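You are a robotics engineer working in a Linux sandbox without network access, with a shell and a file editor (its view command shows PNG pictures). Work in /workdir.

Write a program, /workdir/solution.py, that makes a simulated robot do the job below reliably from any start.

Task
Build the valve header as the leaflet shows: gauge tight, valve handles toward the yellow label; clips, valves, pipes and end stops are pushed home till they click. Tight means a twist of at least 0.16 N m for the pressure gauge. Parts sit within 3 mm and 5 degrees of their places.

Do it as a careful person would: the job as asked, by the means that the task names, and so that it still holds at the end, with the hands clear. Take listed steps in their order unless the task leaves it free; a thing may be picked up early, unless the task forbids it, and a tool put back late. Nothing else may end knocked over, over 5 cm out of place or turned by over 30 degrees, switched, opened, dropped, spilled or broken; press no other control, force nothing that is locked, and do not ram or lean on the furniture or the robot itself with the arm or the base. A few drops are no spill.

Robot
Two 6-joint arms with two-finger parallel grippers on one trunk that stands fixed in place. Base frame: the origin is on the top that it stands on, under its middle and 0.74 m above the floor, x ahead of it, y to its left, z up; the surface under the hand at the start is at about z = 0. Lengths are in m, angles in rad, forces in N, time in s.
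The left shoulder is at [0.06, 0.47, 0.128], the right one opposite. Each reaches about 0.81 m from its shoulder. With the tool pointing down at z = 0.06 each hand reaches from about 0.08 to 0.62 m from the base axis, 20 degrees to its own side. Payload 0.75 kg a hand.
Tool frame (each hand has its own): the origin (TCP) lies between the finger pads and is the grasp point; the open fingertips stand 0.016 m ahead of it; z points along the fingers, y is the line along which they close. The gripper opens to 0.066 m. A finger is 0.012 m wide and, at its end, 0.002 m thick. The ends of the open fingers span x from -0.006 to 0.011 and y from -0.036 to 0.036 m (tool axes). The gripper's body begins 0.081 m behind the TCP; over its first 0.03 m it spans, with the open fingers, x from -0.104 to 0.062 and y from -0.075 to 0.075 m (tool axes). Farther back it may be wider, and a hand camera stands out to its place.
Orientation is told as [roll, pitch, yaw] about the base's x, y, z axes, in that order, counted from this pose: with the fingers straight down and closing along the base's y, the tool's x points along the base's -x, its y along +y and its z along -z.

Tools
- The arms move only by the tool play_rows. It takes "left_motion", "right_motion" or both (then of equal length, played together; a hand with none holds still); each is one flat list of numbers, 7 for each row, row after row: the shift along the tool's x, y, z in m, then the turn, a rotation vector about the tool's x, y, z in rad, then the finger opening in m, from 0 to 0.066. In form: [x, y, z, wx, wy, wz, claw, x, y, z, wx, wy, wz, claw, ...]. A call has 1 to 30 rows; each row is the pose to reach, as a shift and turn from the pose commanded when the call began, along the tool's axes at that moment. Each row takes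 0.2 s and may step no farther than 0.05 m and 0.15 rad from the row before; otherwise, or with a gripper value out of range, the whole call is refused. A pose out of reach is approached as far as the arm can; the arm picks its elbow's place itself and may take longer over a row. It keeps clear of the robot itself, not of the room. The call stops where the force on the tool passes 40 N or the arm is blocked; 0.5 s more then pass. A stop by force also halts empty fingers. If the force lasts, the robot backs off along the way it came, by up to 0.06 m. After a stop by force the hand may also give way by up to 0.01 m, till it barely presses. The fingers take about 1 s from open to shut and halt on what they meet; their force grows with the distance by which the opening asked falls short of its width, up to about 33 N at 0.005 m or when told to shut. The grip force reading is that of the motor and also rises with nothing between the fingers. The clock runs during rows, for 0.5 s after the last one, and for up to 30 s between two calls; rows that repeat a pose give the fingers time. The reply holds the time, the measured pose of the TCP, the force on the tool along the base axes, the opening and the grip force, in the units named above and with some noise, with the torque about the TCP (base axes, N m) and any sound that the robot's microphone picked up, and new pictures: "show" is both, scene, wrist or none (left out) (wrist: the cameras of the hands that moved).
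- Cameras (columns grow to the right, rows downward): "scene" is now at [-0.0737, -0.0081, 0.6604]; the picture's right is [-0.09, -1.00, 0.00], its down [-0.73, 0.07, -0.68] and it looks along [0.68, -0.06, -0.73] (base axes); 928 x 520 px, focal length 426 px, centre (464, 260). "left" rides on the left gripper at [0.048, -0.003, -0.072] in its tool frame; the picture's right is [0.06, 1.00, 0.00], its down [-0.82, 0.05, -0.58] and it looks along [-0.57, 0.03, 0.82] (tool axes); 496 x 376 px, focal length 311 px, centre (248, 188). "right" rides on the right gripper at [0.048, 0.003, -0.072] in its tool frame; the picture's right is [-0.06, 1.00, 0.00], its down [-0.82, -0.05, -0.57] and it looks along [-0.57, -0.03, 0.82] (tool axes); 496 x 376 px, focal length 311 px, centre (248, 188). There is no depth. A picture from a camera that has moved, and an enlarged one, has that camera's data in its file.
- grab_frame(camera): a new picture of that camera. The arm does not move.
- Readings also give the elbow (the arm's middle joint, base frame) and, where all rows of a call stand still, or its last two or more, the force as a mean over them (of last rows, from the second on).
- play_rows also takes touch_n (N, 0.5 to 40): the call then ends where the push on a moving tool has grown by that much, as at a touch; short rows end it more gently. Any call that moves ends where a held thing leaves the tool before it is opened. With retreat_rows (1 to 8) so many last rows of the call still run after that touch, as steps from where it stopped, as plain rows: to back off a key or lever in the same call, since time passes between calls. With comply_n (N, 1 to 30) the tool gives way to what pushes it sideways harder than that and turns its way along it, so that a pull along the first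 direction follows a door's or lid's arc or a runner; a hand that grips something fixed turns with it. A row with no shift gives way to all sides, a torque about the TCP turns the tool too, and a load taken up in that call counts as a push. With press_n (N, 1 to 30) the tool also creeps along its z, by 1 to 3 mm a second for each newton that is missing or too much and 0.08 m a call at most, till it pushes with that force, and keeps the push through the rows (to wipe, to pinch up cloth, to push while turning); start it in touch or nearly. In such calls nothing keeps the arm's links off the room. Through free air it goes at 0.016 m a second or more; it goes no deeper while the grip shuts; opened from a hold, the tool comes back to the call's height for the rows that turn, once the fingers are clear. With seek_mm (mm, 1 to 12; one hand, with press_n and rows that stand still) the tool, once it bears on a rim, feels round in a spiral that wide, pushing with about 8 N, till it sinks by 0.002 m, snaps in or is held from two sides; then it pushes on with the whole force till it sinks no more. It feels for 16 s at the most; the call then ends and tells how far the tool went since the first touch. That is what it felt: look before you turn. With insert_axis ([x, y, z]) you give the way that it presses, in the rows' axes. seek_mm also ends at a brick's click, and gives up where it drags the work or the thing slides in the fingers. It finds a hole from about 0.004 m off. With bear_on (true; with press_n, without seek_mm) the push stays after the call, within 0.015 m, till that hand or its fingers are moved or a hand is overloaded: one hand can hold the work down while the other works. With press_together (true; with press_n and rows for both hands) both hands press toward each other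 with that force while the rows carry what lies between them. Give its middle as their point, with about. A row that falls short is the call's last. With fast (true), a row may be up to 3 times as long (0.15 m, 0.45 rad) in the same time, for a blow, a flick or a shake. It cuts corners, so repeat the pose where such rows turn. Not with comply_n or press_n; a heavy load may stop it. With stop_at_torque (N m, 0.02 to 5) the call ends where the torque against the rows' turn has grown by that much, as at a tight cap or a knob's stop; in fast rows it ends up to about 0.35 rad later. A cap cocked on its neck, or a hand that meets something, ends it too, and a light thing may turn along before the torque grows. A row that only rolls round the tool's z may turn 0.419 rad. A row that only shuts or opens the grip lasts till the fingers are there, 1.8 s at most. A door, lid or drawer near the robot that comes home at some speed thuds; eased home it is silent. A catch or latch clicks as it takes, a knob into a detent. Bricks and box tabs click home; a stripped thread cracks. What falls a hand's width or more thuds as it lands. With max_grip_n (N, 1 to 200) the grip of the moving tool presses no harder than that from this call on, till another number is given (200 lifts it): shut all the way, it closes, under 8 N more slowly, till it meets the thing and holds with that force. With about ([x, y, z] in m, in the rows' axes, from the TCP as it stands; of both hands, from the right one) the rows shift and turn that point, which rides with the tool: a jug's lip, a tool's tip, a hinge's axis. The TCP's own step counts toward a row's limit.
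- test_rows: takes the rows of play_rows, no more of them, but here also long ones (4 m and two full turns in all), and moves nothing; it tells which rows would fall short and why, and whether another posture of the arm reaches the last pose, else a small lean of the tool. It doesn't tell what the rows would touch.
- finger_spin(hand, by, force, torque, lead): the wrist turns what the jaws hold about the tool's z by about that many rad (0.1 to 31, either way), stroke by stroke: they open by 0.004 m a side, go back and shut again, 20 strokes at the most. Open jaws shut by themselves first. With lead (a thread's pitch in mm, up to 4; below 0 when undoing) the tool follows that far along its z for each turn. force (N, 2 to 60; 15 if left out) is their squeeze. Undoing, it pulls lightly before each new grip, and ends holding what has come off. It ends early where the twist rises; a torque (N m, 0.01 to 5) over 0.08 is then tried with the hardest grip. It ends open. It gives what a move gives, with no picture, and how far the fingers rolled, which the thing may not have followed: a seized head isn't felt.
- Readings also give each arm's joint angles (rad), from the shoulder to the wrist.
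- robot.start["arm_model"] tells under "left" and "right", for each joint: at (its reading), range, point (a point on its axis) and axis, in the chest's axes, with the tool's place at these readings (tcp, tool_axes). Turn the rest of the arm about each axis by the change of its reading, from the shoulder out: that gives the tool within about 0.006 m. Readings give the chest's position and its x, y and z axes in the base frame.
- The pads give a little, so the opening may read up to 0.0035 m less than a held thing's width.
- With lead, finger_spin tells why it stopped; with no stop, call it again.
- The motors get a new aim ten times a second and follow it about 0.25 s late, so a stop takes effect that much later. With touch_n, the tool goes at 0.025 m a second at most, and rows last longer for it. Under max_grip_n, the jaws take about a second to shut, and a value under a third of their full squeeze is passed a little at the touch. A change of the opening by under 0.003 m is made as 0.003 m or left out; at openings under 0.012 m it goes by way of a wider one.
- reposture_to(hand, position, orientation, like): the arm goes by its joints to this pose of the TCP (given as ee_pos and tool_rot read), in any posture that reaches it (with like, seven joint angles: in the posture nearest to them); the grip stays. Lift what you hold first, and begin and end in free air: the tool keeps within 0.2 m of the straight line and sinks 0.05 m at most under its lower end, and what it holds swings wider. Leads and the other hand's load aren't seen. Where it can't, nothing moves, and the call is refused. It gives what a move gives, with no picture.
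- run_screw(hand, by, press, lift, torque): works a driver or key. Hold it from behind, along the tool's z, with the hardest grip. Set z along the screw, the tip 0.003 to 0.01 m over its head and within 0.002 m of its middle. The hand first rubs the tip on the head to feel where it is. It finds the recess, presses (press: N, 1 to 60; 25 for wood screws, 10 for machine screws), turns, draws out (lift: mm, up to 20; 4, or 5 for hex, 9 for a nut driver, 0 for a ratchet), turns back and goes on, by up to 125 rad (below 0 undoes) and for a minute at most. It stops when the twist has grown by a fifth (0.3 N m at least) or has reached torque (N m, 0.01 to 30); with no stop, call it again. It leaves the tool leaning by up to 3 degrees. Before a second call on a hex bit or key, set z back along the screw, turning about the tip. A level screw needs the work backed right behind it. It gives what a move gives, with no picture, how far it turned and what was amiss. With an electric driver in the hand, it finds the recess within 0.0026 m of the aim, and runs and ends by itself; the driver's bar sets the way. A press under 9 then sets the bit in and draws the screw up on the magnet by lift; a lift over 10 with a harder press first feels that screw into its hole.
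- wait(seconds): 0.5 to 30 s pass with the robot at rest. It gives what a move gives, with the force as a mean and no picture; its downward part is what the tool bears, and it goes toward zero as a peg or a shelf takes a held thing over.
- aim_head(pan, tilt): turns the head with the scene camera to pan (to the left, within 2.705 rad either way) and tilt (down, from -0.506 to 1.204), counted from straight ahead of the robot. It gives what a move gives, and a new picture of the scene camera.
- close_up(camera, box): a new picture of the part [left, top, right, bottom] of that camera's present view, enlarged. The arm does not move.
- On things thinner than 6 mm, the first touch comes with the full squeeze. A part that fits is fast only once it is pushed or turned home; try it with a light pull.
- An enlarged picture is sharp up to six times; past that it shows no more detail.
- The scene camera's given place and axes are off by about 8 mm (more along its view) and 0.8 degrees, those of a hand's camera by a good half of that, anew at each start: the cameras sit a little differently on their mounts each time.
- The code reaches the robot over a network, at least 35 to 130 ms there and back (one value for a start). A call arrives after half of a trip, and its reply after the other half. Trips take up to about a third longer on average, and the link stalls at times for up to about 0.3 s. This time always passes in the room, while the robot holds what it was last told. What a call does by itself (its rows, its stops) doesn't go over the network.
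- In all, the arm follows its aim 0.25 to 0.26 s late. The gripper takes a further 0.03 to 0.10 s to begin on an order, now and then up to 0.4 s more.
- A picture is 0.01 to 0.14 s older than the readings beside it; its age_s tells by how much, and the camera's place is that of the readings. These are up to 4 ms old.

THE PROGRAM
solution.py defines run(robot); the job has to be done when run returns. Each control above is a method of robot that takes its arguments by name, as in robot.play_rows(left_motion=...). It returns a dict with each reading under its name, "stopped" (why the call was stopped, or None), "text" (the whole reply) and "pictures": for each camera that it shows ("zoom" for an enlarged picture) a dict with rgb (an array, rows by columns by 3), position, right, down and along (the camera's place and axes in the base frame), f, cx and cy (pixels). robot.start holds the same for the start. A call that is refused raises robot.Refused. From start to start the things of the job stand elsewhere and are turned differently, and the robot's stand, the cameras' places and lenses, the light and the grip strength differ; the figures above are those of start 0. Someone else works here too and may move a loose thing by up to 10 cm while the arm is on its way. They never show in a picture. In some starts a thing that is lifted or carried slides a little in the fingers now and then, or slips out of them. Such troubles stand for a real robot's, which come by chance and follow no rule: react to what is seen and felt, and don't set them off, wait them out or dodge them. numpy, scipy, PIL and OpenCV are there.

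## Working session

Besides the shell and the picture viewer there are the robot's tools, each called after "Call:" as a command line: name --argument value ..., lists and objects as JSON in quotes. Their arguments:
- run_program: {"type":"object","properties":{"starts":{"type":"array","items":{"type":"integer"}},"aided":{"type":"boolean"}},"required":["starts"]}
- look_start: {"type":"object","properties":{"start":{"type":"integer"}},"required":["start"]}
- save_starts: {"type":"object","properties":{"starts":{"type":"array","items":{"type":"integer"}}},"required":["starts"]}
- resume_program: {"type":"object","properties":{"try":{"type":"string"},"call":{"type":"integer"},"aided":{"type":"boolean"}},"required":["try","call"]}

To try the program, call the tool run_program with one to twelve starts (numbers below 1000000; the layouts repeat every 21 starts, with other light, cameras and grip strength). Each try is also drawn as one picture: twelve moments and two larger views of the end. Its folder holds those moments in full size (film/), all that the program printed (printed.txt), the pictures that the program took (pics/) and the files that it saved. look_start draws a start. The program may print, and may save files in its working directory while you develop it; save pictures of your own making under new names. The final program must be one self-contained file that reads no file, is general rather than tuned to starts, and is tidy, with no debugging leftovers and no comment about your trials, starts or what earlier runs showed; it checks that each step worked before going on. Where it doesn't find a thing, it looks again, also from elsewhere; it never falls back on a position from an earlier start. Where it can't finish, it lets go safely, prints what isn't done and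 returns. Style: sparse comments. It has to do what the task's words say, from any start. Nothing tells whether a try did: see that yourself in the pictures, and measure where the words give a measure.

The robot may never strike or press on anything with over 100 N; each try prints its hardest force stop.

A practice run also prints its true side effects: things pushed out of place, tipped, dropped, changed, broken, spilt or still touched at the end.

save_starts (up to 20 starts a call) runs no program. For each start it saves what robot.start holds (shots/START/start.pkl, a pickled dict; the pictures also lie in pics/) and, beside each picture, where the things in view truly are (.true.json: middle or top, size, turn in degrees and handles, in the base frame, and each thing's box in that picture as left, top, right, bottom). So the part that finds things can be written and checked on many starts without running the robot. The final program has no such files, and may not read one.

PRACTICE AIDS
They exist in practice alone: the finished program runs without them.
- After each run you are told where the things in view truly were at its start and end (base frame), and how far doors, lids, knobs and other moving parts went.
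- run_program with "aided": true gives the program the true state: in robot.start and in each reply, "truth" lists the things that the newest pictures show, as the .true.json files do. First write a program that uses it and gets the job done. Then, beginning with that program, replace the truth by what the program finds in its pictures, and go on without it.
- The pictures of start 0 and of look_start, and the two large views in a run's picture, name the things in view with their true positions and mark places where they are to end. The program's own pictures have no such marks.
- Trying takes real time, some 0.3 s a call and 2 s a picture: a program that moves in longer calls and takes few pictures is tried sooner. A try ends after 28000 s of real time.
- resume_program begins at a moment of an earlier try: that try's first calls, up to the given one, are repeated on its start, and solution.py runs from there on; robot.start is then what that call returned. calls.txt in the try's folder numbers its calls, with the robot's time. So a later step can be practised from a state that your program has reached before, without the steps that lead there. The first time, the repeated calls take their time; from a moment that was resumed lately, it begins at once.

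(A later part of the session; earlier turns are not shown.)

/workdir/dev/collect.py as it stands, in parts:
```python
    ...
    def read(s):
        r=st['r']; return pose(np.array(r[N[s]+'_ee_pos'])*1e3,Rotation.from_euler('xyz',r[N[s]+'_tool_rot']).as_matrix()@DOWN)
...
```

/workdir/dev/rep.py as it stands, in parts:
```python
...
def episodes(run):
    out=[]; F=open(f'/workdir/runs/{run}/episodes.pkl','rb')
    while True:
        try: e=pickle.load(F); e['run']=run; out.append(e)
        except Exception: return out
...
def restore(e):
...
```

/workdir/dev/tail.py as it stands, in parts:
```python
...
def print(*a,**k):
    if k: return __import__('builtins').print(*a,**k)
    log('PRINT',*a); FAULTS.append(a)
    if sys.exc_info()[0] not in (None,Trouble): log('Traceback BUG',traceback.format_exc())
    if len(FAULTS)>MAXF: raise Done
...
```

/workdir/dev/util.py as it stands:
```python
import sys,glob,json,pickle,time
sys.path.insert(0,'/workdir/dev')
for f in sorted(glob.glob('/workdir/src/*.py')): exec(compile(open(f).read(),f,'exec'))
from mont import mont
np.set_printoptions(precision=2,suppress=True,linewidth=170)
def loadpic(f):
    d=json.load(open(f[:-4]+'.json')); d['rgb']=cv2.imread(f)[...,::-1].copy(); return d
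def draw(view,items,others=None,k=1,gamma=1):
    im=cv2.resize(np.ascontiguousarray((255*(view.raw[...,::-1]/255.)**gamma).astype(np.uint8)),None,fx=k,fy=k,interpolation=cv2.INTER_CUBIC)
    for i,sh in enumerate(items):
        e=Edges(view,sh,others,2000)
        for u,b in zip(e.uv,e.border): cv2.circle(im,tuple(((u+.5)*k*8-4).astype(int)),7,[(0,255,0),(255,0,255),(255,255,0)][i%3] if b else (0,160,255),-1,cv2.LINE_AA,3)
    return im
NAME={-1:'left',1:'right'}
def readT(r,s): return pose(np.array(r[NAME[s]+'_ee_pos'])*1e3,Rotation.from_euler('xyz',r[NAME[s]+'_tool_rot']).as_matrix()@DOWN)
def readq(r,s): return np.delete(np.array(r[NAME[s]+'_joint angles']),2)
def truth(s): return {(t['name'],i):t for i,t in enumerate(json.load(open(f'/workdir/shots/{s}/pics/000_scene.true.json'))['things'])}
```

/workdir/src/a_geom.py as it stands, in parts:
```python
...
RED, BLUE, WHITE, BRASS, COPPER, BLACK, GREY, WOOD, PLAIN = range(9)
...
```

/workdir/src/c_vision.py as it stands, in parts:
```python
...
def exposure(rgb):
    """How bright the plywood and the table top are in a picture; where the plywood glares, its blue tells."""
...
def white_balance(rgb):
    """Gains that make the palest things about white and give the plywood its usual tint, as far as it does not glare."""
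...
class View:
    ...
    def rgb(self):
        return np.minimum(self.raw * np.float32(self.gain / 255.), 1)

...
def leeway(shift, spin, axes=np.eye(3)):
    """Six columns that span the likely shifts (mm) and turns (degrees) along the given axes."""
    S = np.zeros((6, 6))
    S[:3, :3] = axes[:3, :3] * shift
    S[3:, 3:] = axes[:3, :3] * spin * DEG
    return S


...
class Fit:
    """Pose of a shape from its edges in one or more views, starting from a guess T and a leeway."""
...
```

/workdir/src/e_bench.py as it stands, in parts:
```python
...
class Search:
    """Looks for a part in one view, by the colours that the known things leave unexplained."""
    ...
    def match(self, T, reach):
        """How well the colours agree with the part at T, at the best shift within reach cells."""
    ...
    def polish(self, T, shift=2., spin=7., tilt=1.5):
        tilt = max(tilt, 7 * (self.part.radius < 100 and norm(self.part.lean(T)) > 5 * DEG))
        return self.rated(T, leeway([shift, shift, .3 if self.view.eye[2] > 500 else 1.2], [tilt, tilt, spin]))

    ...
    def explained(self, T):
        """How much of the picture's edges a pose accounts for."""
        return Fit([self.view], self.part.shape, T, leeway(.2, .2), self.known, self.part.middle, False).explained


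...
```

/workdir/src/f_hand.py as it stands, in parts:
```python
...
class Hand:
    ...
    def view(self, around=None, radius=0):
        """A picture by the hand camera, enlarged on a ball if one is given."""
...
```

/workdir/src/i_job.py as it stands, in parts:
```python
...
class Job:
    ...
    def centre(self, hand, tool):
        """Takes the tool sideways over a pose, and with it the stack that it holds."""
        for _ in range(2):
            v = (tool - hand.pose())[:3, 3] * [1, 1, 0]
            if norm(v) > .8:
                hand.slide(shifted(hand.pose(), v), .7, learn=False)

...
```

View /workdir/view/a.png

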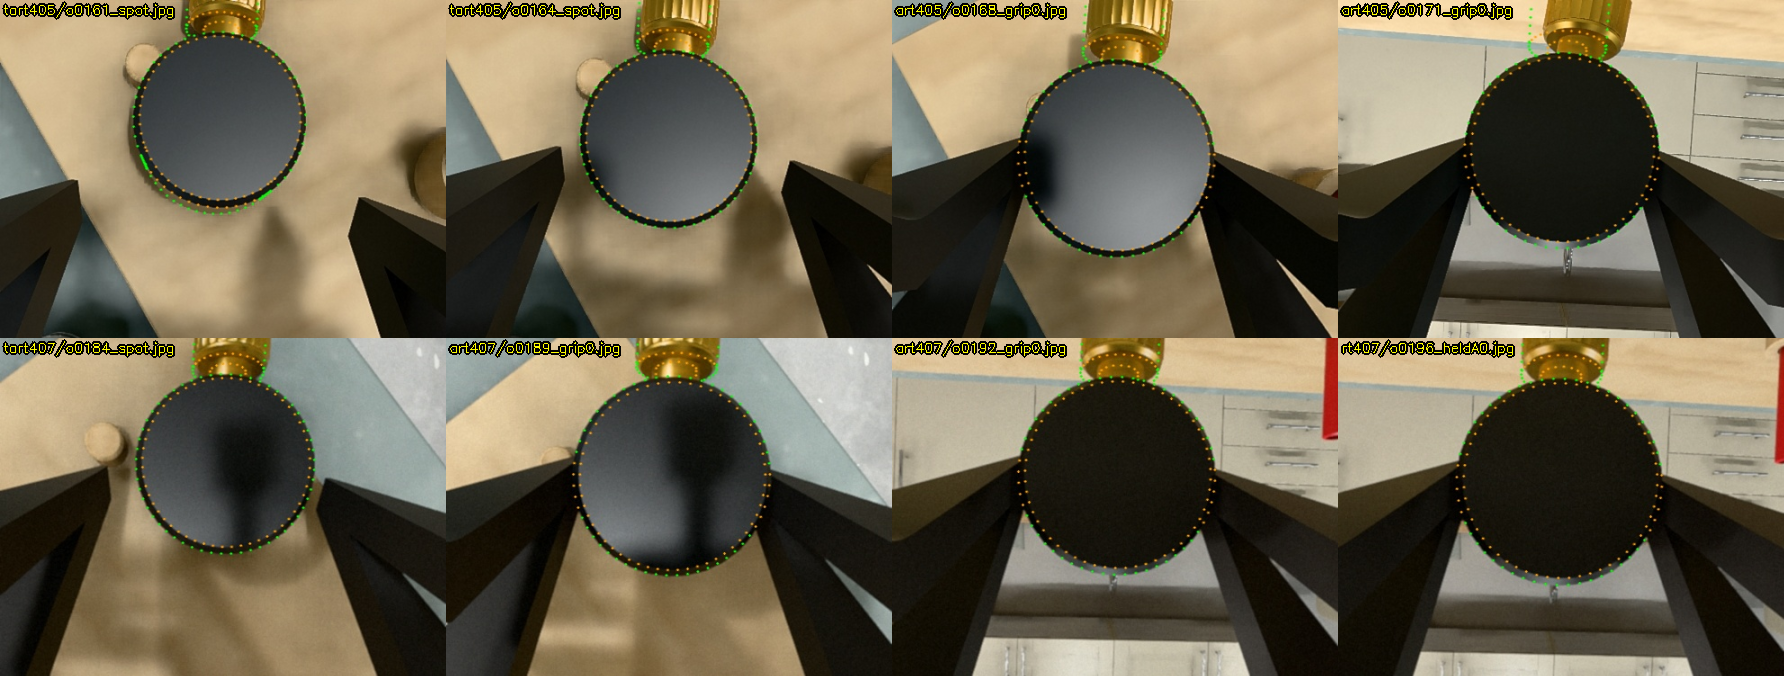

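```bash
cd /workdir; cat src/c_vision.py; cat dev/rep.py
```

```text
# ---------------------------------------------------------------- pictures

def ramp(v, lo, hi):
    return np.clip((v - lo) / (hi - lo), 0, 1)


def exposure(rgb):
    """How bright the plywood and the table top are in a picture; where the plywood glares, its blue tells."""
    r, g, b = rgb[::4, ::4].reshape(-1, 3).T + .005
    wood = (np.abs(g / r - .88) < .05) & (np.abs(b / r - .68) < .1) & (r > .3)
    glare = (r > .99) & (g > .9) & (np.abs(b / g - .82) < .09)
    table = (g / r > 1.05) & (g / r < 1.3) & (np.abs(b / g - 1) < .07) & (g > .3)
    levels = np.r_[g[wood & ~glare], b[glare] / .773, g[table] / .92]
    return np.percentile(levels, 60) if len(levels) > .04 * len(g) else .72


def stuff_maps(rgb):
    """How much each pixel looks like each material, from 0 to 1."""
    rgb = cv2.GaussianBlur(rgb, (0, 0), .8)
    h, s, v = cv2.split(cv2.cvtColor(rgb, cv2.COLOR_RGB2HSV))
    r, g, b = cv2.split(cv2.GaussianBlur(rgb, (0, 0), 1.) + .02)
    h = np.where(h > 300, h - 360, h)
    lit, dull = ramp(v * s, .03, .09), ramp(v * s, .16, .09)
    level = float(exposure(rgb))
    shade, tint = v / level, min(1 - .773 * level, .32)
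    green, cool = np.clip(np.log(g * g / r / b) / 2, .005, .06), np.log(b / r)
    return {
        RED: ramp(s, .45, .62) * ramp(h, 16, 9) * ramp(h, -40, -25) * lit,
        BLUE: ramp(s, .35, .52) * ramp(h, 195, 205) * ramp(h, 260, 245) * lit,
        WHITE: ramp(s / tint, .78, .44) * ramp(v, .38, .65) * ramp(r / g, .92, .98),
        BRASS: np.maximum(ramp(s, .54, .7) * ramp(h, 27, 33) * (1 - dull), ramp(v, .88, .95) * ramp(h, 43, 47) * ramp(s, .25, .36)) * ramp(h, 68, 58),
        COPPER: ramp(s, .54, .7) * ramp(h, 8, 14) * ramp(h, 33, 27) * (1 - dull),
        BLACK: ramp(shade, .55, .32) * dull,
        GREY: ramp(shade + 7.5 * (green - .035) + .3 * ramp(cool, .02, -.1), .85, .62) * dull * ramp(v, .97, .87),
    }


def sample(image, uv):
    uv = uv.astype(np.float32)
    return cv2.remap(image, uv[..., 0], uv[..., 1], cv2.INTER_LINEAR, borderMode=cv2.BORDER_REPLICATE)


def white_balance(rgb):
    """Gains that make the palest things about white and give the plywood its usual tint, as far as it does not glare."""
    c = rgb[::3, ::3].reshape(-1, 3) + 1e-3
    gain = np.array([1, 1, .95]) / np.median(c[c.min(1) >= np.percentile(c.min(1), 90)], 0)
    r, g, b = (c * gain).T
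    g, b = g / r, b / r
    wood = (r > .4) & (b > .5) & (b < .86) & (g < 1.03) & (g / b > 1.15) & (g / b < 1.45)
    sound = wood & (c.max(1) < 250)
    if sound.mean() > .02:
        gain *= [1, .88 / np.median(g[sound]), .68 / np.median(b[sound])]
    return (gain / gain.min()) ** ramp((sound.sum() + 1) / (wood.sum() + 1), .15, .5)


def camera_pose(picture):
    return pose(np.array(picture['position']) * 1e3, frame(picture['along'], picture['right']))


class View:
    """A picture with its camera; T is the camera's pose in the frame that is fitted in."""

    def __init__(self, picture, gain=1.):
        self.raw, self.gain, self.f = picture['rgb'], gain, picture['f']
        self.centre = np.array([picture['cx'], picture['cy']]) - .5
        self.size = np.array(self.raw.shape[1::-1])
        self.T = self.told = camera_pose(picture)
        rgb = self.rgb()
        self.stuff = {stuff: np.uint8(255 * m + .5) for stuff, m in stuff_maps(rgb).items()}
        self.smooth = cv2.GaussianBlur(np.sqrt(rgb + .02), (0, 0), .9)
        gx, gy = (cv2.Sobel(self.smooth, -1, a, 1 - a, scale=1 / 8) for a in (1, 0))
        xx, yy, xy = ((a * b).sum(-1) for a, b in ((gx, gx), (gy, gy), (gx, gy)))
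        self.lines = np.int8(np.round(127 * np.dstack([xx - yy, 2 * xy]) / (xx + yy + 4e-4)[..., None]))
        self.fields = {}

    def rgb(self):
        return np.minimum(self.raw * np.float32(self.gain / 255.), 1)

    def map(self, stuff):
        return self.lines / np.float32(127) if stuff is None else self.stuff[stuff] / np.float32(255)

    @property
    def eye(self):
        return self.T[:3, 3]

    def project(self, P):
        L = (P - self.eye) @ self.T[:3, :3]
        return self.centre + self.f * L[..., :2] / np.maximum(L[..., 2:], 1)

    def depth(self, P):
        return (P - self.eye) @ self.T[:3, 2]

    def rays(self, uv):
        d = (np.asarray(uv, float) - self.centre) / self.f
        return d @ self.T[:3, :2].T + self.T[:3, 2]

    def on_level(self, uv, z):
        d = self.rays(uv)
        return self.eye + d * (z - self.eye[2]) / d[..., 2:]

    def inside(self, uv, margin=3):
        return ((uv > margin) & (uv < self.size - 1 - margin)).all(-1)

    def paint(self, shape, scale):
        """The pixels that a shape covers, in the picture shrunk by scale."""
        mask = np.zeros(np.round(self.size[::-1] / scale).astype(int), np.uint8)
        for P in shape.hulls():
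            if self.depth(P).min() > 5:
                uv = np.clip((self.project(P) + .5) / scale - .5, -1e4, 1e4)
                cv2.fillConvexPoly(mask, cv2.convexHull(np.round(uv * 4).astype(np.int32)), 1, shift=2)
        return mask

    def learn(self, stuff, shape, hidden):
        """Makes a material's map anew, from the colours within and round about a shape that is made of it."""
        body, free = self.paint(shape, 1), self.paint(hidden, 1) == 0
        depth = np.subtract(*(cv2.distanceTransform(m, cv2.DIST_L2, 3) for m in (body, 1 - body))) / np.sqrt(body.sum() + 1)
        r, g, b = cv2.split(2 * np.log(cv2.GaussianBlur(self.smooth, (0, 0), 1.)))
        bins = tuple(np.clip(v + 20, 0, 39).astype(int) for v in (g * 12 + 19, (g - (r + b) / 2) * 130, (b - r) * 35))
        odds = []
        for zone in (free & (depth > .12), free & (depth < -.15) & (depth > -.6)):
            counts = np.zeros((40,) * 3)
            np.add.at(counts, tuple(a[zone] for a in bins), 1 / (zone.sum() + 1))
            odds.append(gaussian_filter(counts, (1.5, .8, .8)))
        share = (odds[0] / (odds[0] + odds[1] + 2e-5))[bins]
        self.stuff[stuff] = np.uint8(255 * ramp(share, .55, .9))
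        self.fields = {key: field for key, field in self.fields.items() if key[0] != stuff}

    def field(self, stuff, blur, uv):
        """Slope of a material's map, or doubled edge direction, about 1 on a clean edge."""
        k = 1 if blur < 3 else 2 if blur < 6 else 4
        if (stuff, blur) not in self.fields:
            m = cv2.GaussianBlur(cv2.resize(self.map(stuff), None, fx=1 / k, fy=1 / k, interpolation=cv2.INTER_AREA), (0, 0), blur / k)
            if stuff is not None:
                m = np.dstack([cv2.Sobel(m, -1, a, 1 - a) for a in (1, 0)])
            scale = .5 + blur / 2 if stuff is None else (blur + .3) * 2.5 / 8 / k
            self.fields[stuff, blur] = np.int16(4096 * scale * m)
        return sample(self.fields[stuff, blur], (uv + .5) / k - .5) / np.float32(4096)


class Edges:
    """The visible edge points of a shape in a view, with the material on either side."""

    def __init__(self, view, shape, others=None, most=500):
        self.view = view
        k, u, d = shape.outline(view.eye)
        P = shape.points(k, u)
        keep = np.flatnonzero(view.inside(view.project(P)) & (view.depth(P) > 15))
        keep = keep[shape.cast(view.eye, P[keep], .08)[1] > 1 - .4 / view.depth(P[keep])]
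        if len(keep) > 1.5 * most:
            keep = keep[np.linspace(0, len(keep) - 1, int(1.5 * most)).astype(int)]
        k, u, d, P = k[keep], u[keep], d[keep], P[keep]
        uv, z = view.project(P), view.depth(P)
        t = view.project(P + .1 * np.einsum('nij,nj->ni', shape.R[k], d)) - uv
        n = unit(np.c_[-t[:, 1], t[:, 0]])
        good = np.linalg.norm(t, axis=1) * z / view.f > .02
        whole = shape + others
        sides = []
        for s in (-1, 1):
            first, far = whole.cast(view.eye, view.eye + view.rays(uv + 2 * s * n) * z[:, None])
            sides.append(np.where(np.isfinite(far), whole.stuff[first], -1))
            good &= ~((first >= len(shape.kind)) & (far < 1 - 6 / z))
        self.k, self.u, self.P, self.uv, self.z, self.n = (a[good] for a in (k, u, P, uv, z, n))
        self.behind, self.ahead = sides[0][good], sides[1][good]
        self.border = self.behind != self.ahead
        self.count = len(self.P)

    def slope(self, about):
        """Pixel shift of each point for a shift and a turn of the shape about a point."""
        R = self.view.T[:3, :3]
        xy = (self.uv - self.view.centre) / self.view.f
        J = (R.T[None, :2] - xy[..., None] * R[:, 2]) * (self.view.f / self.z)[:, None, None]
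        return np.concatenate([J, np.cross((self.P - about)[:, None], J)], -1)

    def support(self, uv, blur, pick=slice(None)):
        """How well the picture shows these edges at the places uv (points by tries by 2)."""
        n, behind, ahead = self.n[pick], self.behind[pick], self.ahead[pick]
        n = n.astype(np.float32)[:, None]
        e = self.view.field(None, blur, uv)
        plain = e[..., 0] * (n[..., 0] ** 2 - n[..., 1] ** 2) + e[..., 1] * 2 * n[..., 0] * n[..., 1]
        out = .4 * np.clip(plain, -.3, 1)
        signed, count = np.zeros_like(out), np.zeros((len(out), 1), np.float32)
        for stuff in self.view.stuff:
            sign = (ahead == stuff).astype(np.float32) - (behind == stuff)
            i = np.flatnonzero(sign)
            if len(i):
                g = self.view.field(stuff, blur, uv[i])
                signed[i] += sign[i, None] * (g[..., 0] * n[i, :, 0] + g[..., 1] * n[i, :, 1])
                count[i] += 1
        return out + .6 * np.clip(signed / np.sqrt(np.maximum(count, 1)), -.5, 1)

    def measure(self, reach):
        """Offset along the normal to the likeliest edge near each point, and its weight."""
        steps = np.arange(-np.ceil(reach) - 1, np.ceil(reach) + 1.1, .5)
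        uv = self.uv[:, None] + steps[:, None] * self.n[:, None]
        colour = sample(self.view.smooth, uv)
        g = np.linalg.norm(colour[:, 2:] - colour[:, :-2], axis=-1)
        fit = np.maximum(self.support(uv[:, 2:-2], 1.5), 0)
        mid = g[:, 1:-1]
        merit = fit * mid / (mid + .02) * ((mid >= g[:, 2:]) & (mid >= g[:, :-2]))
        i = (merit * np.exp(-(steps[2:-2] / reach) ** 2)).argmax(1)
        j = np.arange(self.count)
        a, b, c = g[j, i], g[j, i + 1], g[j, i + 2]
        return steps[i + 2] + .25 * np.clip((c - a) / (2 * b - a - c + 1e-9), -1, 1), merit[j, i]


def leeway(shift, spin, axes=np.eye(3)):
    """Six columns that span the likely shifts (mm) and turns (degrees) along the given axes."""
    S = np.zeros((6, 6))
    S[:3, :3] = axes[:3, :3] * shift
    S[3:, 3:] = axes[:3, :3] * spin * DEG
    return S


def moved_cov(cov, by):
    """A covariance of shift and turn, told for a point that lies by so much from the present one."""
    A = np.eye(6)
    A[:3, 3:] = np.cross(np.eye(3), by).T
    return A @ cov @ A.T


class Fit:
    """Pose of a shape from its edges in one or more views, starting from a guess T and a leeway."""

    def __init__(self, views, shape, T, S, others=None, about=(0, 0, 0), search=True, tries=500):
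        self.views, self.shape, self.others, self.S = views, shape, others, S
        self.start, self.about = T, apply(T, about)
        self.x = np.zeros(6)
        self.score, self.count, self.explained, self.cov = 0., 0, 0., S @ S.T
        if search:
            self.search(tries)
        self.refine((5, 3, 2, 1.5) if search else (7, 4, 2.5, 1.5))

    @property
    def T(self):
        m = self.S @ self.x
        return shifted(turn(m[3:], self.about), m[:3]) @ self.start

    def edges(self, most=500):
        shape = self.shape.at(self.T)
        found = [Edges(v, shape, self.others, most) for v in self.views]
        pivot = self.about + (self.S @ self.x)[:3]
        return [(e, e.slope(pivot) @ self.S) for e in found if e.count]

    def search(self, tries):
        swarm, shrink = None, 1.
        for blur in (12, 6, 6, 3, 3, 1.5):
            seen = self.edges(130)
            if not seen:
                return
            J = np.concatenate([j for _, j in seen])
            size = np.sqrt((J ** 2).sum(1).mean(0)) + 1e-6
            if swarm is None:
                if blur > 3 and size.max() < 1.2 * blur:
                    continue
                swarm = RNG.normal(size=(3 * tries, 6))
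            else:
                jitter = RNG.normal(size=(tries, 6)) * np.minimum(.7 * blur / size, shrink)
                jitter[:len(swarm)] = 0
                swarm = np.resize(swarm, (tries, 6)) + jitter
            shrink *= .7
            score = 0
            for e, j in seen:
                uv = e.uv[:, None] + (j @ (swarm - self.x).T).transpose(0, 2, 1)
                score = score + e.support(uv, blur).sum(0)
            score = score / len(J) - .004 * (swarm ** 2).sum(1)
            swarm = swarm[np.argsort(-score)[:tries // 12]]
            self.x = swarm[0].copy()

    def refine(self, reaches):
        for reach in reaches:
            seen = self.edges()
            if not seen:
                self.score, self.count, self.explained = 0., 0, 0.
                return
            J = np.concatenate([np.einsum('ni,nij->nj', e.n, j) for e, j in seen])
            off, merit = (np.concatenate(a) for a in zip(*(e.measure(reach) for e, _ in seen)))
            step = np.zeros(6)
            for _ in range(5):
                miss = off - J @ step
                w = merit / (1 + (miss / (reach / 2.5)) ** 2) ** 2 * min(1, 150 / len(J))
                H = J.T @ (w[:, None] * J) + np.eye(6)
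                step = np.linalg.solve(H, J.T @ (w * off) - self.x)
            self.x = self.x + step
        hit = merit * np.exp(-(miss / 1.5) ** 2)
        border = np.concatenate([e.border for e, _ in seen])
        self.count = int(border.sum())
        self.score = float(hit.sum() / (self.count + .4 * (len(J) - self.count) + 10))
        self.cov = self.S @ np.linalg.inv(H) @ self.S.T
        crowd = np.concatenate([np.exp(-cdist(e.uv, e.uv, 'sqeuclidean') / 100).sum(1) for e, _ in seen])
        self.explained = float(((hit - .08) / crowd).sum())
exec(open('/workdir/dev/util.py').read())
import types, os
def episodes(run):
    out=[]; F=open(f'/workdir/runs/{run}/episodes.pkl','rb')
    while True:
        try: e=pickle.load(F); e['run']=run; out.append(e)
        except Exception: return out
def pic(run,d): return dict(d,rgb=cv2.imread(f'/workdir/runs/{run}/'+d['file'])[...,::-1].copy())
class Out(Exception): pass
class Player:
    Refused=KeyError
    def __init__(s,e): s.e=e; s.i=0; s.start=pickle.load(open('/workdir/shots/0/start.pkl','rb'))
    def nxt(s,key):
        if s.i>=len(s.e['pics']): raise Out
        s.i+=1; return {'pictures':{key:pic(s.e['run'],s.e['pics'][s.i-1])}}
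    def grab_frame(s,camera): return s.nxt(camera)
    def close_up(s,**k): return s.nxt('zoom')
    def aim_head(s,**k): return s.nxt('scene')
def cam(d):
    if d is None: return None
    v=object.__new__(View); vars(v).update(d); return v
def restore(e):
    L,a,k=pickle.loads(e['head']); job=Job(Player(e)); b=job.bench
    b.board,b.mount=L['board'],L['mount']; b.clutter=[Shape(arrays=c) for c in L['clutter']]
    if b.board is not None: b.table=TABLE+[b.board[0,3]-425,0]
    for p,d in zip(b.parts,L['parts']): vars(p).update(d)
    for h,d in zip(job.hands,L['hands']): vars(h).update(d); h.held=h.held and b[h.held]; h.wide=cam(h.wide)
    vars(job.eyes).update(L['eyes']); job.eyes.wide=cam(job.eyes.wide)
    def dec(x):
        if x[0]=='View': v=View(pic(e['run'],x[1][0]),x[1][1]); v.T=x[2]; return v
        if x[0]=='Part': return b[x[1]]
        if x[0]=='Hand': return job.hands[x[1]=='right']
        if x[0]=='Shape': return Shape(arrays=x[1])
        if x[0]=='Pic': return pic(e['run'],x[1])
        if x[0]=='List': return [dec(y) for y in x[1]]
        return x[1]
    return job,[dec(x) for x in a],{n:dec(x) for n,x in k.items()}
def replay(e):
    job,a,k=restore(e); return job,a,getattr(job.eyes,e['name'])(*a,**k)
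def ep(run,n,name=None): return [e for e in episodes(run) if e['n']==n and name in (None,e['name'])][0]
def things(e):
    t=e['truth'] or []; return t['things'] if isinstance(t,dict) else t
def D(A,B): v,w=gap(A,B); return f'{v.round(1)}{(w/DEG).round(1)}'
class Mosaic(Player):
    """serves scene close-ups from all the scene pictures of an episode"""
    def __init__(s,e,wide=None):
        Player.__init__(s,e); s.P=sorted((pic(e['run'],d) for d in e['pics']),key=lambda p:p['f']); s.w=wide or dict(f=s.P[0]['f'],centre=np.array([s.P[0]['cx'],s.P[0]['cy']])-.5)
    def aim_head(s,**k): return {'pictures':{'scene':s.P[0]}}
    def close_up(s,camera,box):
        k=928/(box[2]-box[0]); f=s.w['f']*k; c=(s.w['centre']+.5-box[:2])*k; out=np.zeros((520,928,3),np.uint8)
        for p in s.P:
            a=f/p['f']
            if a<.7: continue
            M=np.c_[np.eye(2)*a,c-.5-a*(np.array([p['cx'],p['cy']])-.5)]
            cv2.warpAffine(p['rgb'],M,(928,520),out,cv2.INTER_CUBIC,cv2.BORDER_TRANSPARENT)
        return {'pictures':{'zoom':dict(s.P[0],rgb=out,f=f,cx=c[0],cy=c[1])}}
def tr_of(th,part,T=None):
    c=[t for t in th if part.kind in t['name'] and (part.colour or '') in t['name'] and 'mount' not in t['name'] and 'board' not in t['name']]
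    T=part.T if T is None else T
    return min(c,key=lambda t:norm(np.array(t['centre'])*1e3-part.centre(T))) if c and T is not None else None
def alltruth(st):
    out={}
    for k in (st%21,st%21+21):
        if k<40:
            for c in ('scene','left','right'):
                for t in json.load(open(f'/workdir/shots/{k}/pics/000_{c}.true.json'))['things']:
                    out[t['name'],round(t['centre'][0],2) if 'clip' in t['name'] else 0,round(t['centre'][1],1) if 'clip' in t['name'] else 0]=t
    return list(out.values())
```

```bash
cd /workdir; sed -n '/^\[\(6[5-9][0-9]\|7[0-5][0-9]\)\]/p' runs/073_start402/log.txt | cut -c1-170 | grep -v locate | head -70; ls runs/073_start402 | grep -E '^p0(48[3-9]|49[0-4])'; python3 dev/mont.py view/a.png 3 .7 runs/073_start402/p048[4-7]_*.png runs/073_start402/p049[34]_*.png
```

```text
[650]   inspect blue valve 2 None False
[651]   inspect gauge 1 None False
[654]   inspect blue valve 1 None False
[654]   inspect gauge 0 None False
[656]   inspect gauge 0 left False
[658]   inspect gauge 0 left False
[660]   inspect gauge 0 left False
[662]   inspect gauge 0 left False
[664]   inspect gauge 0 left False
[668]   inspect gauge 0 right False
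[671]   inspect gauge 1 right False
[673]   inspect gauge 0 right False
[675]   inspect gauge 0 right False
[675] PRINT gauge: the gauge is not to be found
[680]   inspect blue valve 2 None False
[681]   inspect gauge 1 None False
[684]   inspect blue valve 1 None False
[684]   inspect gauge 0 None False
[687]   inspect gauge 0 left False
[689]   inspect gauge 0 left False
[692]   inspect gauge 1 left False
[694]   inspect gauge 0 left False
[696]   inspect gauge 0 left False
[702]   inspect gauge 2 right False
[705]   ends gauge lead 1.00
[705]   inspect gauge 1 right (array([ 306.2, -123.6,   31.1]), array([ 1.2,  9.1, -3.9]))
[705] plan gauge right w 50.0 firm True cost 17.6 z [ 1.2 -0.6 -9.9] at [ 306.2 -123.6   31.1] False 1s
[709]   spot gauge [-1.6 -2.  -3.4][ 4.   0.5 -4.7]
[709]   ends gauge lead 2.00
[710]     slide [-1.6 -0.4  0.4][-0.2  0.1 -0.1] F [-2.6 -2.6 -0.7] load 0.0
[712]   spot gauge [-1.6  0.6  0.3][-0.7 -1.5 -0.3]
[712]   ends gauge lead 3.00
[713]     slide [-0.1 -0.4  0.1][-0.1  0.2 -0.1] F [-0.5 -0.2 -0.4] load 0.0
[714]     jaws 0 -> 48.0 31.3
[715]     slide [-0.1 -0.8 -0.2][-0.2  0.1  0.2] F [ 0.8  1.9 -3.1] load 0.7
[716]   grip 0.40 w48.0 [ 0.9 -0.2 -0.6][-0.1 -0.   0. ] 
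[716]  put False [ 300.  -498.    10.7] z [-1.6  3.5 -9.2] 1s
[718]   grip 0.37 w48.0 [-0.1  0.   0. ][-0. -0. -0.] 
[720]     slide [-0.5  0.1  0.1][0.  0.1 0.2] F [ 1.8 -0.5 -3.9] load 0.7
[721]     slide [-0.6  0.4  1.3][0.2 0.3 0. ] F [-2.7  0.2  2.7] load 0.7
[722]     bear 0 [ 0.1 -0.   0.1][ 0. -0.  0.] F [-2.3  0.  -1.6] snap
[723]     jaws 61.1 -> 60.8 0.0
[724]     slide [ 0.8 -0.9  0.7][-0.1  0.1 -0.1] F [ 1.7 -0.7 -2. ] load 0.0
[724] plan gauge right w 50.0 firm True cost 11.3 z [-0.  -5.5 -8.3] at [ 299.5 -459.6    9.1] False 2s
[727]   spot gauge [-1.  -0.2 -2.3][ 0.9  0.2 -0.5]
[727]   ends gauge lead 4.00
[728]     slide [-1.2  1.9  5.6][-0.1 -0.1  0.1] F [-3.   3.8 14.4] load 0.0
[730]   spot gauge [ 0.4 -0.2 -0. ][0.1 0.1 0.5]
[730]   ends gauge lead 5.00
[731]    ! play_rows stopped in row 4 (right hand): the force on the tool passed its limit at 56 N (the readings are from after the []
[731] PRINT gauge: stopped in row 4 (right hand): the force on the tool passed its limit at 56 N (the readings are from after the stop); the commanded pose is now the mea
[732]     jaws 72.8 -> 65.5 0.0
[733]     slide [-0.2 -0.8 -0.5][ 0.2 -0.1  0.2] F [-1.6 -1.1  1. ] load 0.0
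[739]   ends blue valve 0.48 0.37 lead 0.11 [9.4 0.1 3.3]
[739]   inspect blue valve 2 None (array([ 304.1, -149.2,   20.6]), array([9.4, 0.1, 3.3]))
[739] plan gauge right w 50.0 firm True cost 17.0 z [ -0.1   0.2 -10. ] at [ 298.9 -460.     7.5] False 3s
[742]   spot gauge [-42.  62.   2.][  -1.7    0.6 -111.9]
[742]   ends gauge lead 6.00
[742] PRINT gauge: the gauge does not lie as thought
[745] plan gauge right w 50.0 firm True cost 14.0 z [-3.6  1.4 -9.2] at [ 292.2 -450.1    8.6] False 1s
[748]   spot gauge [-0.1 -1.8 -1. ][ 0.3 -0.4  1.2]
[748]   ends gauge lead 7.00
[749]     slide [-0.3  0.5 -0.1][0.  0.2 0.3] F [ 1.2 -1.4 -1. ] load 0.0
[751]   spot gauge [ 0.  -0.   0.6][0.1 0.5 0. ]
[751]   ends gauge lead 8.00
[752]     slide [-0.3 -1.4  1.6][ 0.1 -0.2  0. ] F [-2.8 -1.   4.9] load 0.0
[753]     slide [-0.  -1.3  1.5][-0.   0.  -0.3] F [ 2.4 -0.4  7.8] load 0.0
[754]     jaws 0 -> 48.8 30.9
[755]     slide [-1.   0.3 -1.7][-0.2  0.3 -0.3] F [ 3.9 -0.5 -2.8] load 0.7
[756]   grip 0.41 w48.8 [ 0.6  1.  -1.2][-0.5 -0.   1.3] 
p0483_zoom.png
p0484_zoom.png
p0485_zoom.png
p0486_zoom.png
p0487_zoom.png
p0488_zoom.png
p0489_zoom.png
p0490_zoom.png
p0493_left.png
p0494_zoom.png
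```

View /workdir/view/a.png

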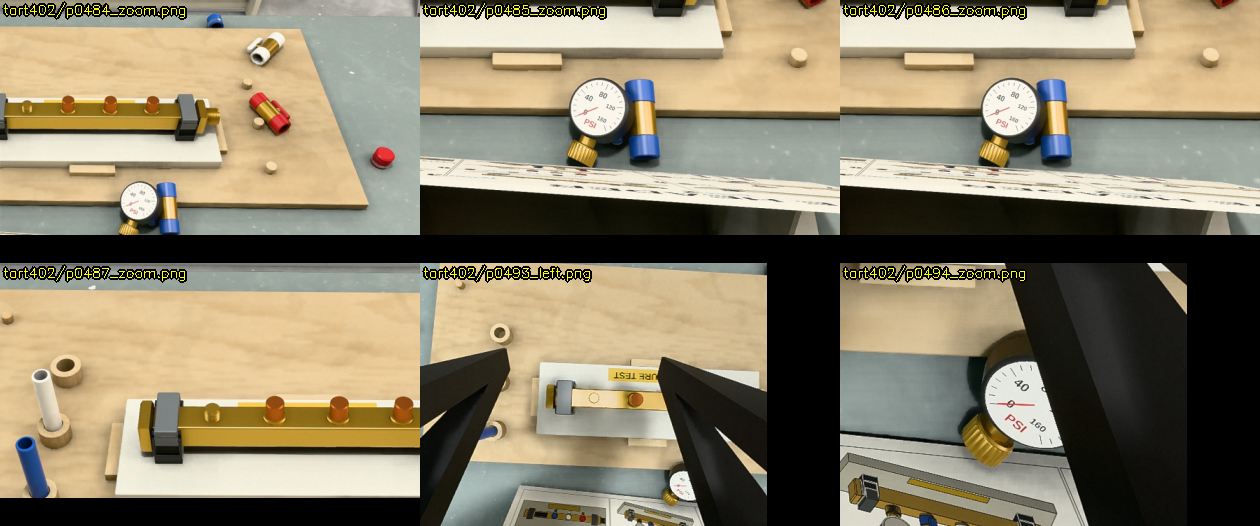

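```bash
cd /workdir; sed -n '/^\[\(3[5-9][0-9]\|4[0-3][0-9]\)\]/p' runs/073_start411/log.txt | cut -c1-170 | head -70; python3 dev/mont.py view/b.png 4 .9 runs/073_start411/p0{362,372,379,386,393,403,410}_zoom.png $(ls runs/073_start411/o04[12]*_spot.jpg | head -1); sed -n 84,156p src/b_parts.py
```

```text
[350]     slide [-0.4 -0.3 -3.3][-0.3  0.3  0.1] F [ 0.7 -0.5 -1.2] load 0.4
[351]   grip 0.32 w22.5 [ 1.4 -1.1  1.6][ 0.5 -0.  -0.9] 
[351]  put False [ 521.7 -481.     0. ] z [ 3.5  9.  -2.6] 3s
[353]   grip 0.28 w22.5 [ 0.  -0.1 -0.1][ 0.1 -0.  -0. ] 
[354]   locate right 0.29 n317 [ 0.3 -0.4  1. ][ 0.3 -0.  -0.1]
[355]     slide [-1.3  0.2 -0.6][ 0.2  0.1 -0.2] F [-1.4  0.5 -1.8] load 0.4
[356]     slide [0.6 1.4 2.7][ 0.  -0.3 -0.2] F [-3.8  2.7 -0.1] load 0.4
[357]     bear 0 [-0.1  0.1  0. ][0.  0.  0.1] F [-1.6  0.7 -0.8] snap
[358]     jaws 36.0 -> 35.6 0.0
[359]     slide [ 0.5 -0.1  0.4][0.2 0.2 0. ] F [ 0.4 -0.2 -1.5] load 0.0
[359] plan white valve right w 37.3 firm True cost 0.1 z [-1.3 -2.2 -9.7] at [ 520.7 -478.5   30.7] False 1s
[361]   locate right 0.38 n331 [ 0.8 -2.2 -0.2][-0.3 -0.1  0.2]
[362]   spot white valve False
[362] PRINT white valve: the white valve is not to be seen
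[366]   ends white valve 0.42 0.37 lead 0.06 [ 0.1 -0.1 10. ]
[366]   inspect white valve 2 None (array([ 521.9, -480.6,   31.2]), array([ 0.1, -0.1, 10. ]))
[366] plan white valve right w 37.3 firm True cost 0.2 z [-1.4 -2.2 -9.7] at [ 521.9 -480.6   31.2] False 1s
[368]   locate right 0.15 n10 [ 0.7 -0.9  1. ][-0.3 -0.1  0.1]
[369]   spot white valve [-1.   1.4 -0. ][ 0.3 -0.5 -0.6]
[369]   ends white valve 0.27 0.20 lead 0.12 [ 0.  -0.1 10. ]
[370]     slide [-1.2  0.8 -0.8][ 0.1  0.1 -0.1] F [ 0.3  0.4 -0.3] load 0.0
[371]   locate right 0.17 n9 [ 1.  -0.4  0.3][-0.2 -0.   0.1]
[372]   spot white valve False
[372] PRINT white valve: the white valve is not to be seen
[376]   ends white valve 0.42 0.35 lead 0.07 [ 0.1 -0.  10. ]
[376]   inspect white valve 2 None (array([ 522. , -480.6,   31.1]), array([ 0.1, -0. , 10. ]))
[376] plan white valve right w 23.0 firm True cost 0.6 z [-2.4  1.3 -9.6] at [ 522.  -480.6   31.1] False 1s
[378]   locate right 0.33 n78 [ 1.1 -1.   0.1][-0.2 -0.1 -0.1]
[379]   spot white valve False
[379] PRINT white valve: the white valve is not to be seen
[383]   ends white valve 0.42 0.37 lead 0.05 [ 0.1 -0.1 10. ]
[383]   inspect white valve 2 None (array([ 521.9, -480.6,   31.2]), array([ 0.1, -0.1, 10. ]))
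[383] plan white valve right w 23.0 firm True cost 0.9 z [-2.4  1.3 -9.6] at [ 521.9 -480.6   31.2] False 1s
[385]   locate right 0.30 n143 [ 1.6 -1.9 -0.5][-0.4 -0.  -0. ]
[386]   spot white valve False
[386] PRINT white valve: the white valve is not to be seen
[390]   ends white valve 0.42 0.37 lead 0.05 [ 0.1 -0.  10. ]
[390]   inspect white valve 2 None (array([ 521.9, -480.6,   31.2]), array([ 0.1, -0. , 10. ]))
[390] plan white valve right w 37.3 firm True cost 1.1 z [-1.2 -4.8 -8.7] at [ 521.9 -480.6   31.2] False 1s
[392]   locate right 0.33 n244 [ 0.6 -1.3  0.4][-0.1  0.   0.1]
[393]   spot white valve False
[393] PRINT white valve: the white valve is not to be seen
[397]   ends white valve 0.42 0.37 lead 0.05 [ 0.1 -0.1 10. ]
[397]   inspect white valve 2 None (array([ 521.9, -480.6,   31.2]), array([ 0.1, -0.1, 10. ]))
[397] plan white valve right w 37.3 firm True cost 1.5 z [-2.  -1.8 -9.6] at [ 521.9 -480.6   31.2] False 1s
[399]   locate right 0.20 n46 [ 0.7 -0.9  1.1][-0.2  0.1  0.1]
[400]   spot white valve [0.  0.7 0. ][ 0.1 -0.9  0.4]
[400]   ends white valve 0.25 0.20 lead 0.10 [-0.1 -0.1 10. ]
[401]     slide [-1.5  0.8 -1.6][ 0.   0.3 -0. ] F [ 4.3 -0.2 -0.5] load 0.0
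[402]   locate right 0.32 n19 [ 1.1 -0.3  0.1][-0.1  0.1  0. ]
[403]   spot white valve False
[403] PRINT white valve: the white valve is not to be seen
[407]   ends white valve 0.42 0.37 lead 0.05 [ 0.1 -0.  10. ]
[407]   inspect white valve 2 None (array([ 522. , -480.6,   31.1]), array([ 0.1, -0. , 10. ]))
[407] plan white valve right w 37.3 firm True cost 1.6 z [-2.  -1.8 -9.6] at [ 522.  -480.6   31.1] False 1s
[409]   locate right 0.40 n197 [ 1.  -1.1  0.2][-0.3 -0.2  0.1]
[410]   spot white valve False
[410] PRINT white valve: the white valve is not to be seen
[414]   ends white valve 0.42 0.37 lead 0.05 [ 0.1 -0.1 10. ]
[414]   inspect white valve 2 None (array([ 521.9, -480.6,   31.2]), array([ 0.1, -0.1, 10. ]))
[414] plan white valve right w 37.3 firm True cost 2.3 z [-0.7 -2.5 -9.7] at [ 521.9 -480.6   31.2] False 2s
[416]   locate right 0.00 n0 [ 1.6 -0.2  0.2][-0.2 -0.2 -0.1]
[417]   spot white valve [-0.5  0.7 -0.1][ 0.1 -0.4  0.6]
[417]   ends white valve 0.28 0.21 lead 0.11 [ 0.1 -0.1 10. ]
[418]     slide [-1.1  0.3 -0.3][-0.2  0.3 -0.1] F [-3.2 -0.8 -1.4] load 0.0
[419]   locate right 0.00 n0 [ 0.9 -0.3  0.2][-0.1  0.1  0. ]
[420]   spot white valve [ 0.2 -0.1 -0.1][ 0.2 -0.   0.1]
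[420]   ends white valve 0.23 0.18 lead 0.17 [ 0.1 -0.1 10. ]
[421]     slide [-1.2 -1.3 -1.5][ 0.1  0.3 -0.4] F [-4.4 -0.8 -2.1] load 0.0
[422]     slide [ 1.2 -0.2  0.7][ 0.  -0.3  0.1] F [ 2.5 -0.4 -2.1] load 0.0

BOARD, MOUNT, LEAFLET, TRAY = board_shape(), mount_shape(), leaflet_shape(), tray_shape()
FLIP = turn(PI * Z)
UPEND = {'valve': turn(PI * X, 31 * Z), 'pipe': turn(PI * X, 42.5 * Z)}
LOOKALIKE = {'valve': UPEND['valve'], 'gauge': turn(PI * Z, .4 * X)}


class Part:
    """A loose thing: its shape, the ways it can lie (ups), and the turns that leave it looking the same (twins)."""

    def __init__(self, name, shape, middle, ups, twins=(), colour=None):
        self.name, self.shape, self.middle, self.colour = name, shape, np.array(middle, float), colour
        self.kind = name.split()[-1]
        self.weight = {'header': 5.3, 'gauge': .7, 'valve': .4}.get(self.kind, .1)
        self.round = self.kind in ('pipe', 'stop')
        self.twins = np.array([np.eye(4)] + list(twins))
        self.stuffs = [s for s in np.unique(shape.stuff) if s < WOOD]
        P = np.concatenate([shape.points(*shape.outline(d * 1e4)[:2]) for d in (X, Y, X + Y, X - Y)])
        tips = (P @ np.r_[np.eye(3), -np.eye(3)].T).argmax(0)
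        self.skin = P[np.r_[np.unique(np.round(P / 3.5), axis=0, return_index=True)[1], tips]]
        self.radius = np.linalg.norm(self.skin - self.middle, axis=1).max()
        self.rests = []
        for up in ups:
            R = frame(up, Z if abs(up[2]) < .9 else X).T
            self.rests.append(pose(np.r_[-(R @ self.middle)[:2], -(P @ R[2]).min()], R))
        self.T, self.last, self.hints, self.missed = None, None, [], []
        self.home, self.set_in, self.lead = False, 0, 0.
        self.used, self.failed = [], []

    def forget(self):
        self.last, self.T = self.last if self.T is None else self.T, None

    def doubt(self):
        """Forgets the pose; from now on only a sure sighting counts at this place."""
        self.missed.append(self.centre())
        self.forget()

    def foot(self, T):
        return apply(T, self.skin)[:, 2].min()

    def lean(self, T):
        """The turn that takes a pose to the nearest way of lying on a level top."""
        turns = np.r_[self.twins, [LOOKALIKE.get(self.kind, np.eye(4))]]
        ups = np.concatenate([(rest @ turns)[:, 2, :3] for rest in self.rests]) @ T[:3, :3].T
        return swing(ups[ups[:, 2].argmax()], Z)

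    def centre(self, T=None):
        return apply(self.T if T is None else T, self.middle)

    def lying(self, step, both_ends=False):
        """Its poses on a level top, with the middle over the origin."""
        out = []
        upended = [rest @ UPEND[self.kind] for rest in self.rests if both_ends and self.kind == 'valve']
        for rest in self.rests + upended:
            whole = step if self.round and abs(rest[2, 2]) > .9 else 180 if self.kind == 'clip' and rest[2, 2] else 360
            out += [turn(a * DEG * Z) @ rest for a in np.arange(0, whole, step)]
        return out


def make_parts():
    spins = [turn(a * DEG * Z) for a in range(15, 360, 15)]
    upended = [UPEND['pipe'] @ A for A in [np.eye(4)] + spins]
    parts = [Part('header', header_shape(), (0, -3, 0), (Z, X, -X))]
    for colour, c in COLOURS.items():
        parts.append(Part(colour + ' pipe', pipe_shape(c), 42.5 * Z, (Z, X), spins + upended, colour))
    for colour, c in COLOURS.items():
        parts.append(Part(colour + ' valve', valve_shape(c), (2, 0, 31), ((-.28, .96, 0), Z), (), colour))
    parts.append(Part('gauge', gauge_shape(), 38 * Z, (Z, X, -X)))
    for which in ('first', 'second'):
        parts.append(Part(which + ' clip', clip_shape(), 12 * Z, (Z, -Z, Y, X), [FLIP]))
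    for colour, c in COLOURS.items():
        parts.append(Part(colour + ' stop', stop_shape(c), 11 * Z, (Z, -Z, X), spins, colour))
    return parts
```

View /workdir/view/b.png

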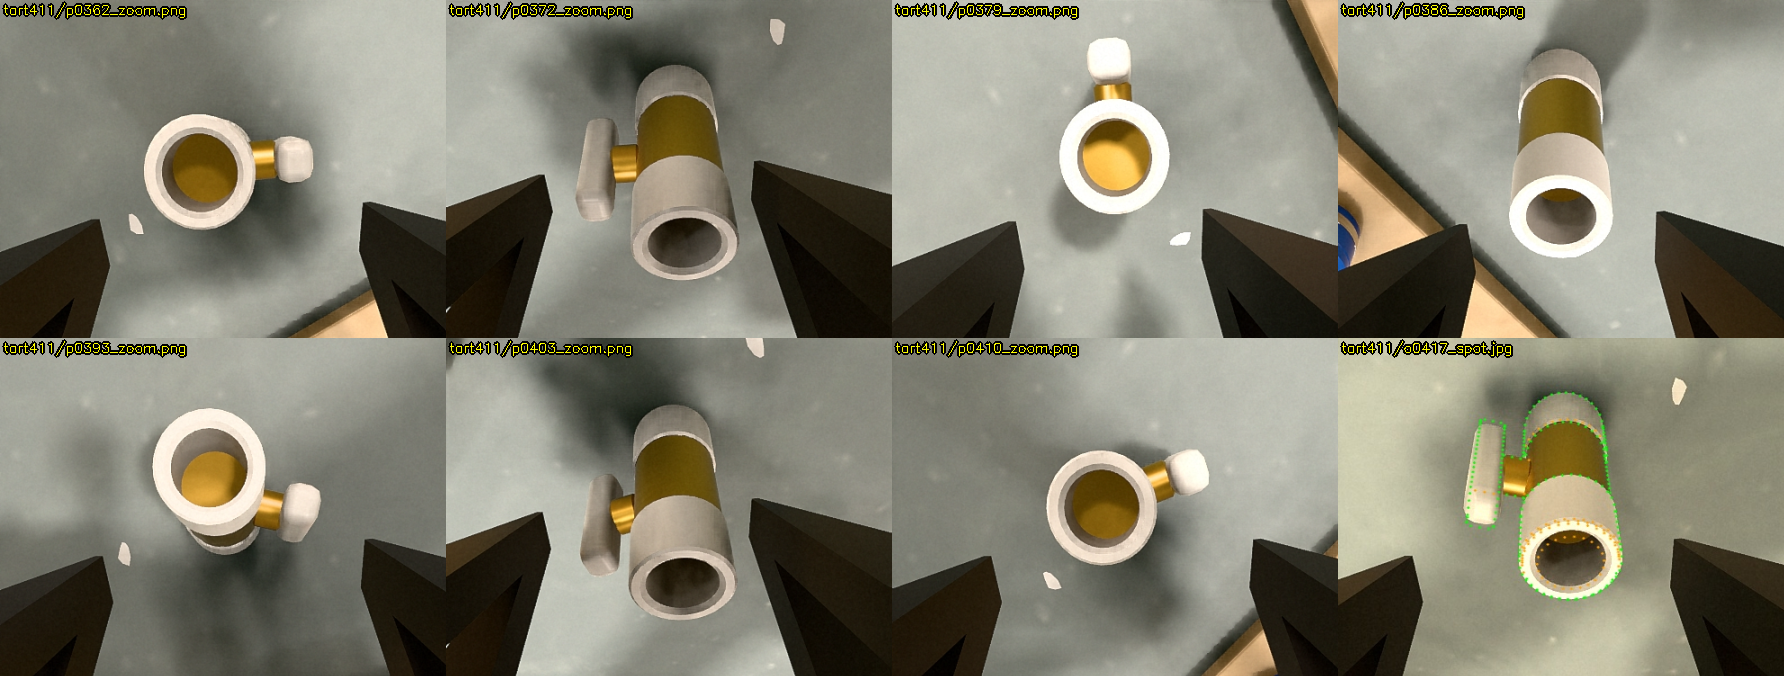

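```bash
cd /workdir; cat > dev/t3.py <<'EOF'
exec(open('/workdir/dev/rep.py').read())
run='073_start411'
E=episodes(run)
for e in E:
    if e['name']=='calibrate':
        job,a,k=restore(e); ims=[p['rgb'] for p,_,_ in a[1]]
        g=white_balance(np.concatenate(ims)); print(a[0].name,g.round(3))
        if a[0].name=='right':
            cv2.imwrite('view/a.png',np.vstack([np.hstack(ims)[...,::-1],np.minimum(np.hstack(ims)*g,255)[...,::-1]]))
out=[]
for e in E:
    if e['name']=='spot' and 360<e['n']<412:
        job,a,k=restore(e); view,part,hidden,T,enough=a
        s=Search(view,job.bench,part,hidden,part.centre(T)); sc,A=s.polish(T,3)
        print(e['n'],'%.2f %.1f'%(sc,s.explained(A)),'fit %.2f match %.2f'%(Fit([view],part.shape,A,leeway(.2,.2),s.known,part.middle,False).score,s.match(A,0)[0]),'level %.2f'%exposure(view.rgb()))
        out.append(np.dstack([view.stuff[WHITE],view.stuff[WHITE],np.maximum(view.stuff[WHITE],view.stuff[BRASS])]))
cv2.imwrite('view/b.png',np.vstack([cv2.resize(np.hstack(out[:6]),(1488,188)),cv2.imread('view/a.png')]))
EOF
python3 dev/t3.py
```

```text
left [1.   1.08 1.14]
right [1.11 1.09 1.  ]
362 0.16 4.9 fit 0.28 match -0.19 level 1.04
369 0.15 10.4 fit 0.26 match -0.18 level 0.80
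372 0.10 8.7 fit 0.23 match -0.22 level 0.69
379 0.19 5.1 fit 0.28 match -0.14 level 0.72
386 0.09 6.4 fit 0.25 match -0.28 level 0.84
393 0.13 5.6 fit 0.24 match -0.19 level 1.13
400 0.10 9.5 fit 0.25 match -0.25 level 0.78
403 0.06 7.8 fit 0.22 match -0.29 level 0.71
410 0.19 6.1 fit 0.34 match -0.26 level 1.02[ WARN:0@0.601] global loadsave.cpp:1063 imwrite_ Unsupported depth image for selected encoder is fallbacked to CV_8U.
```

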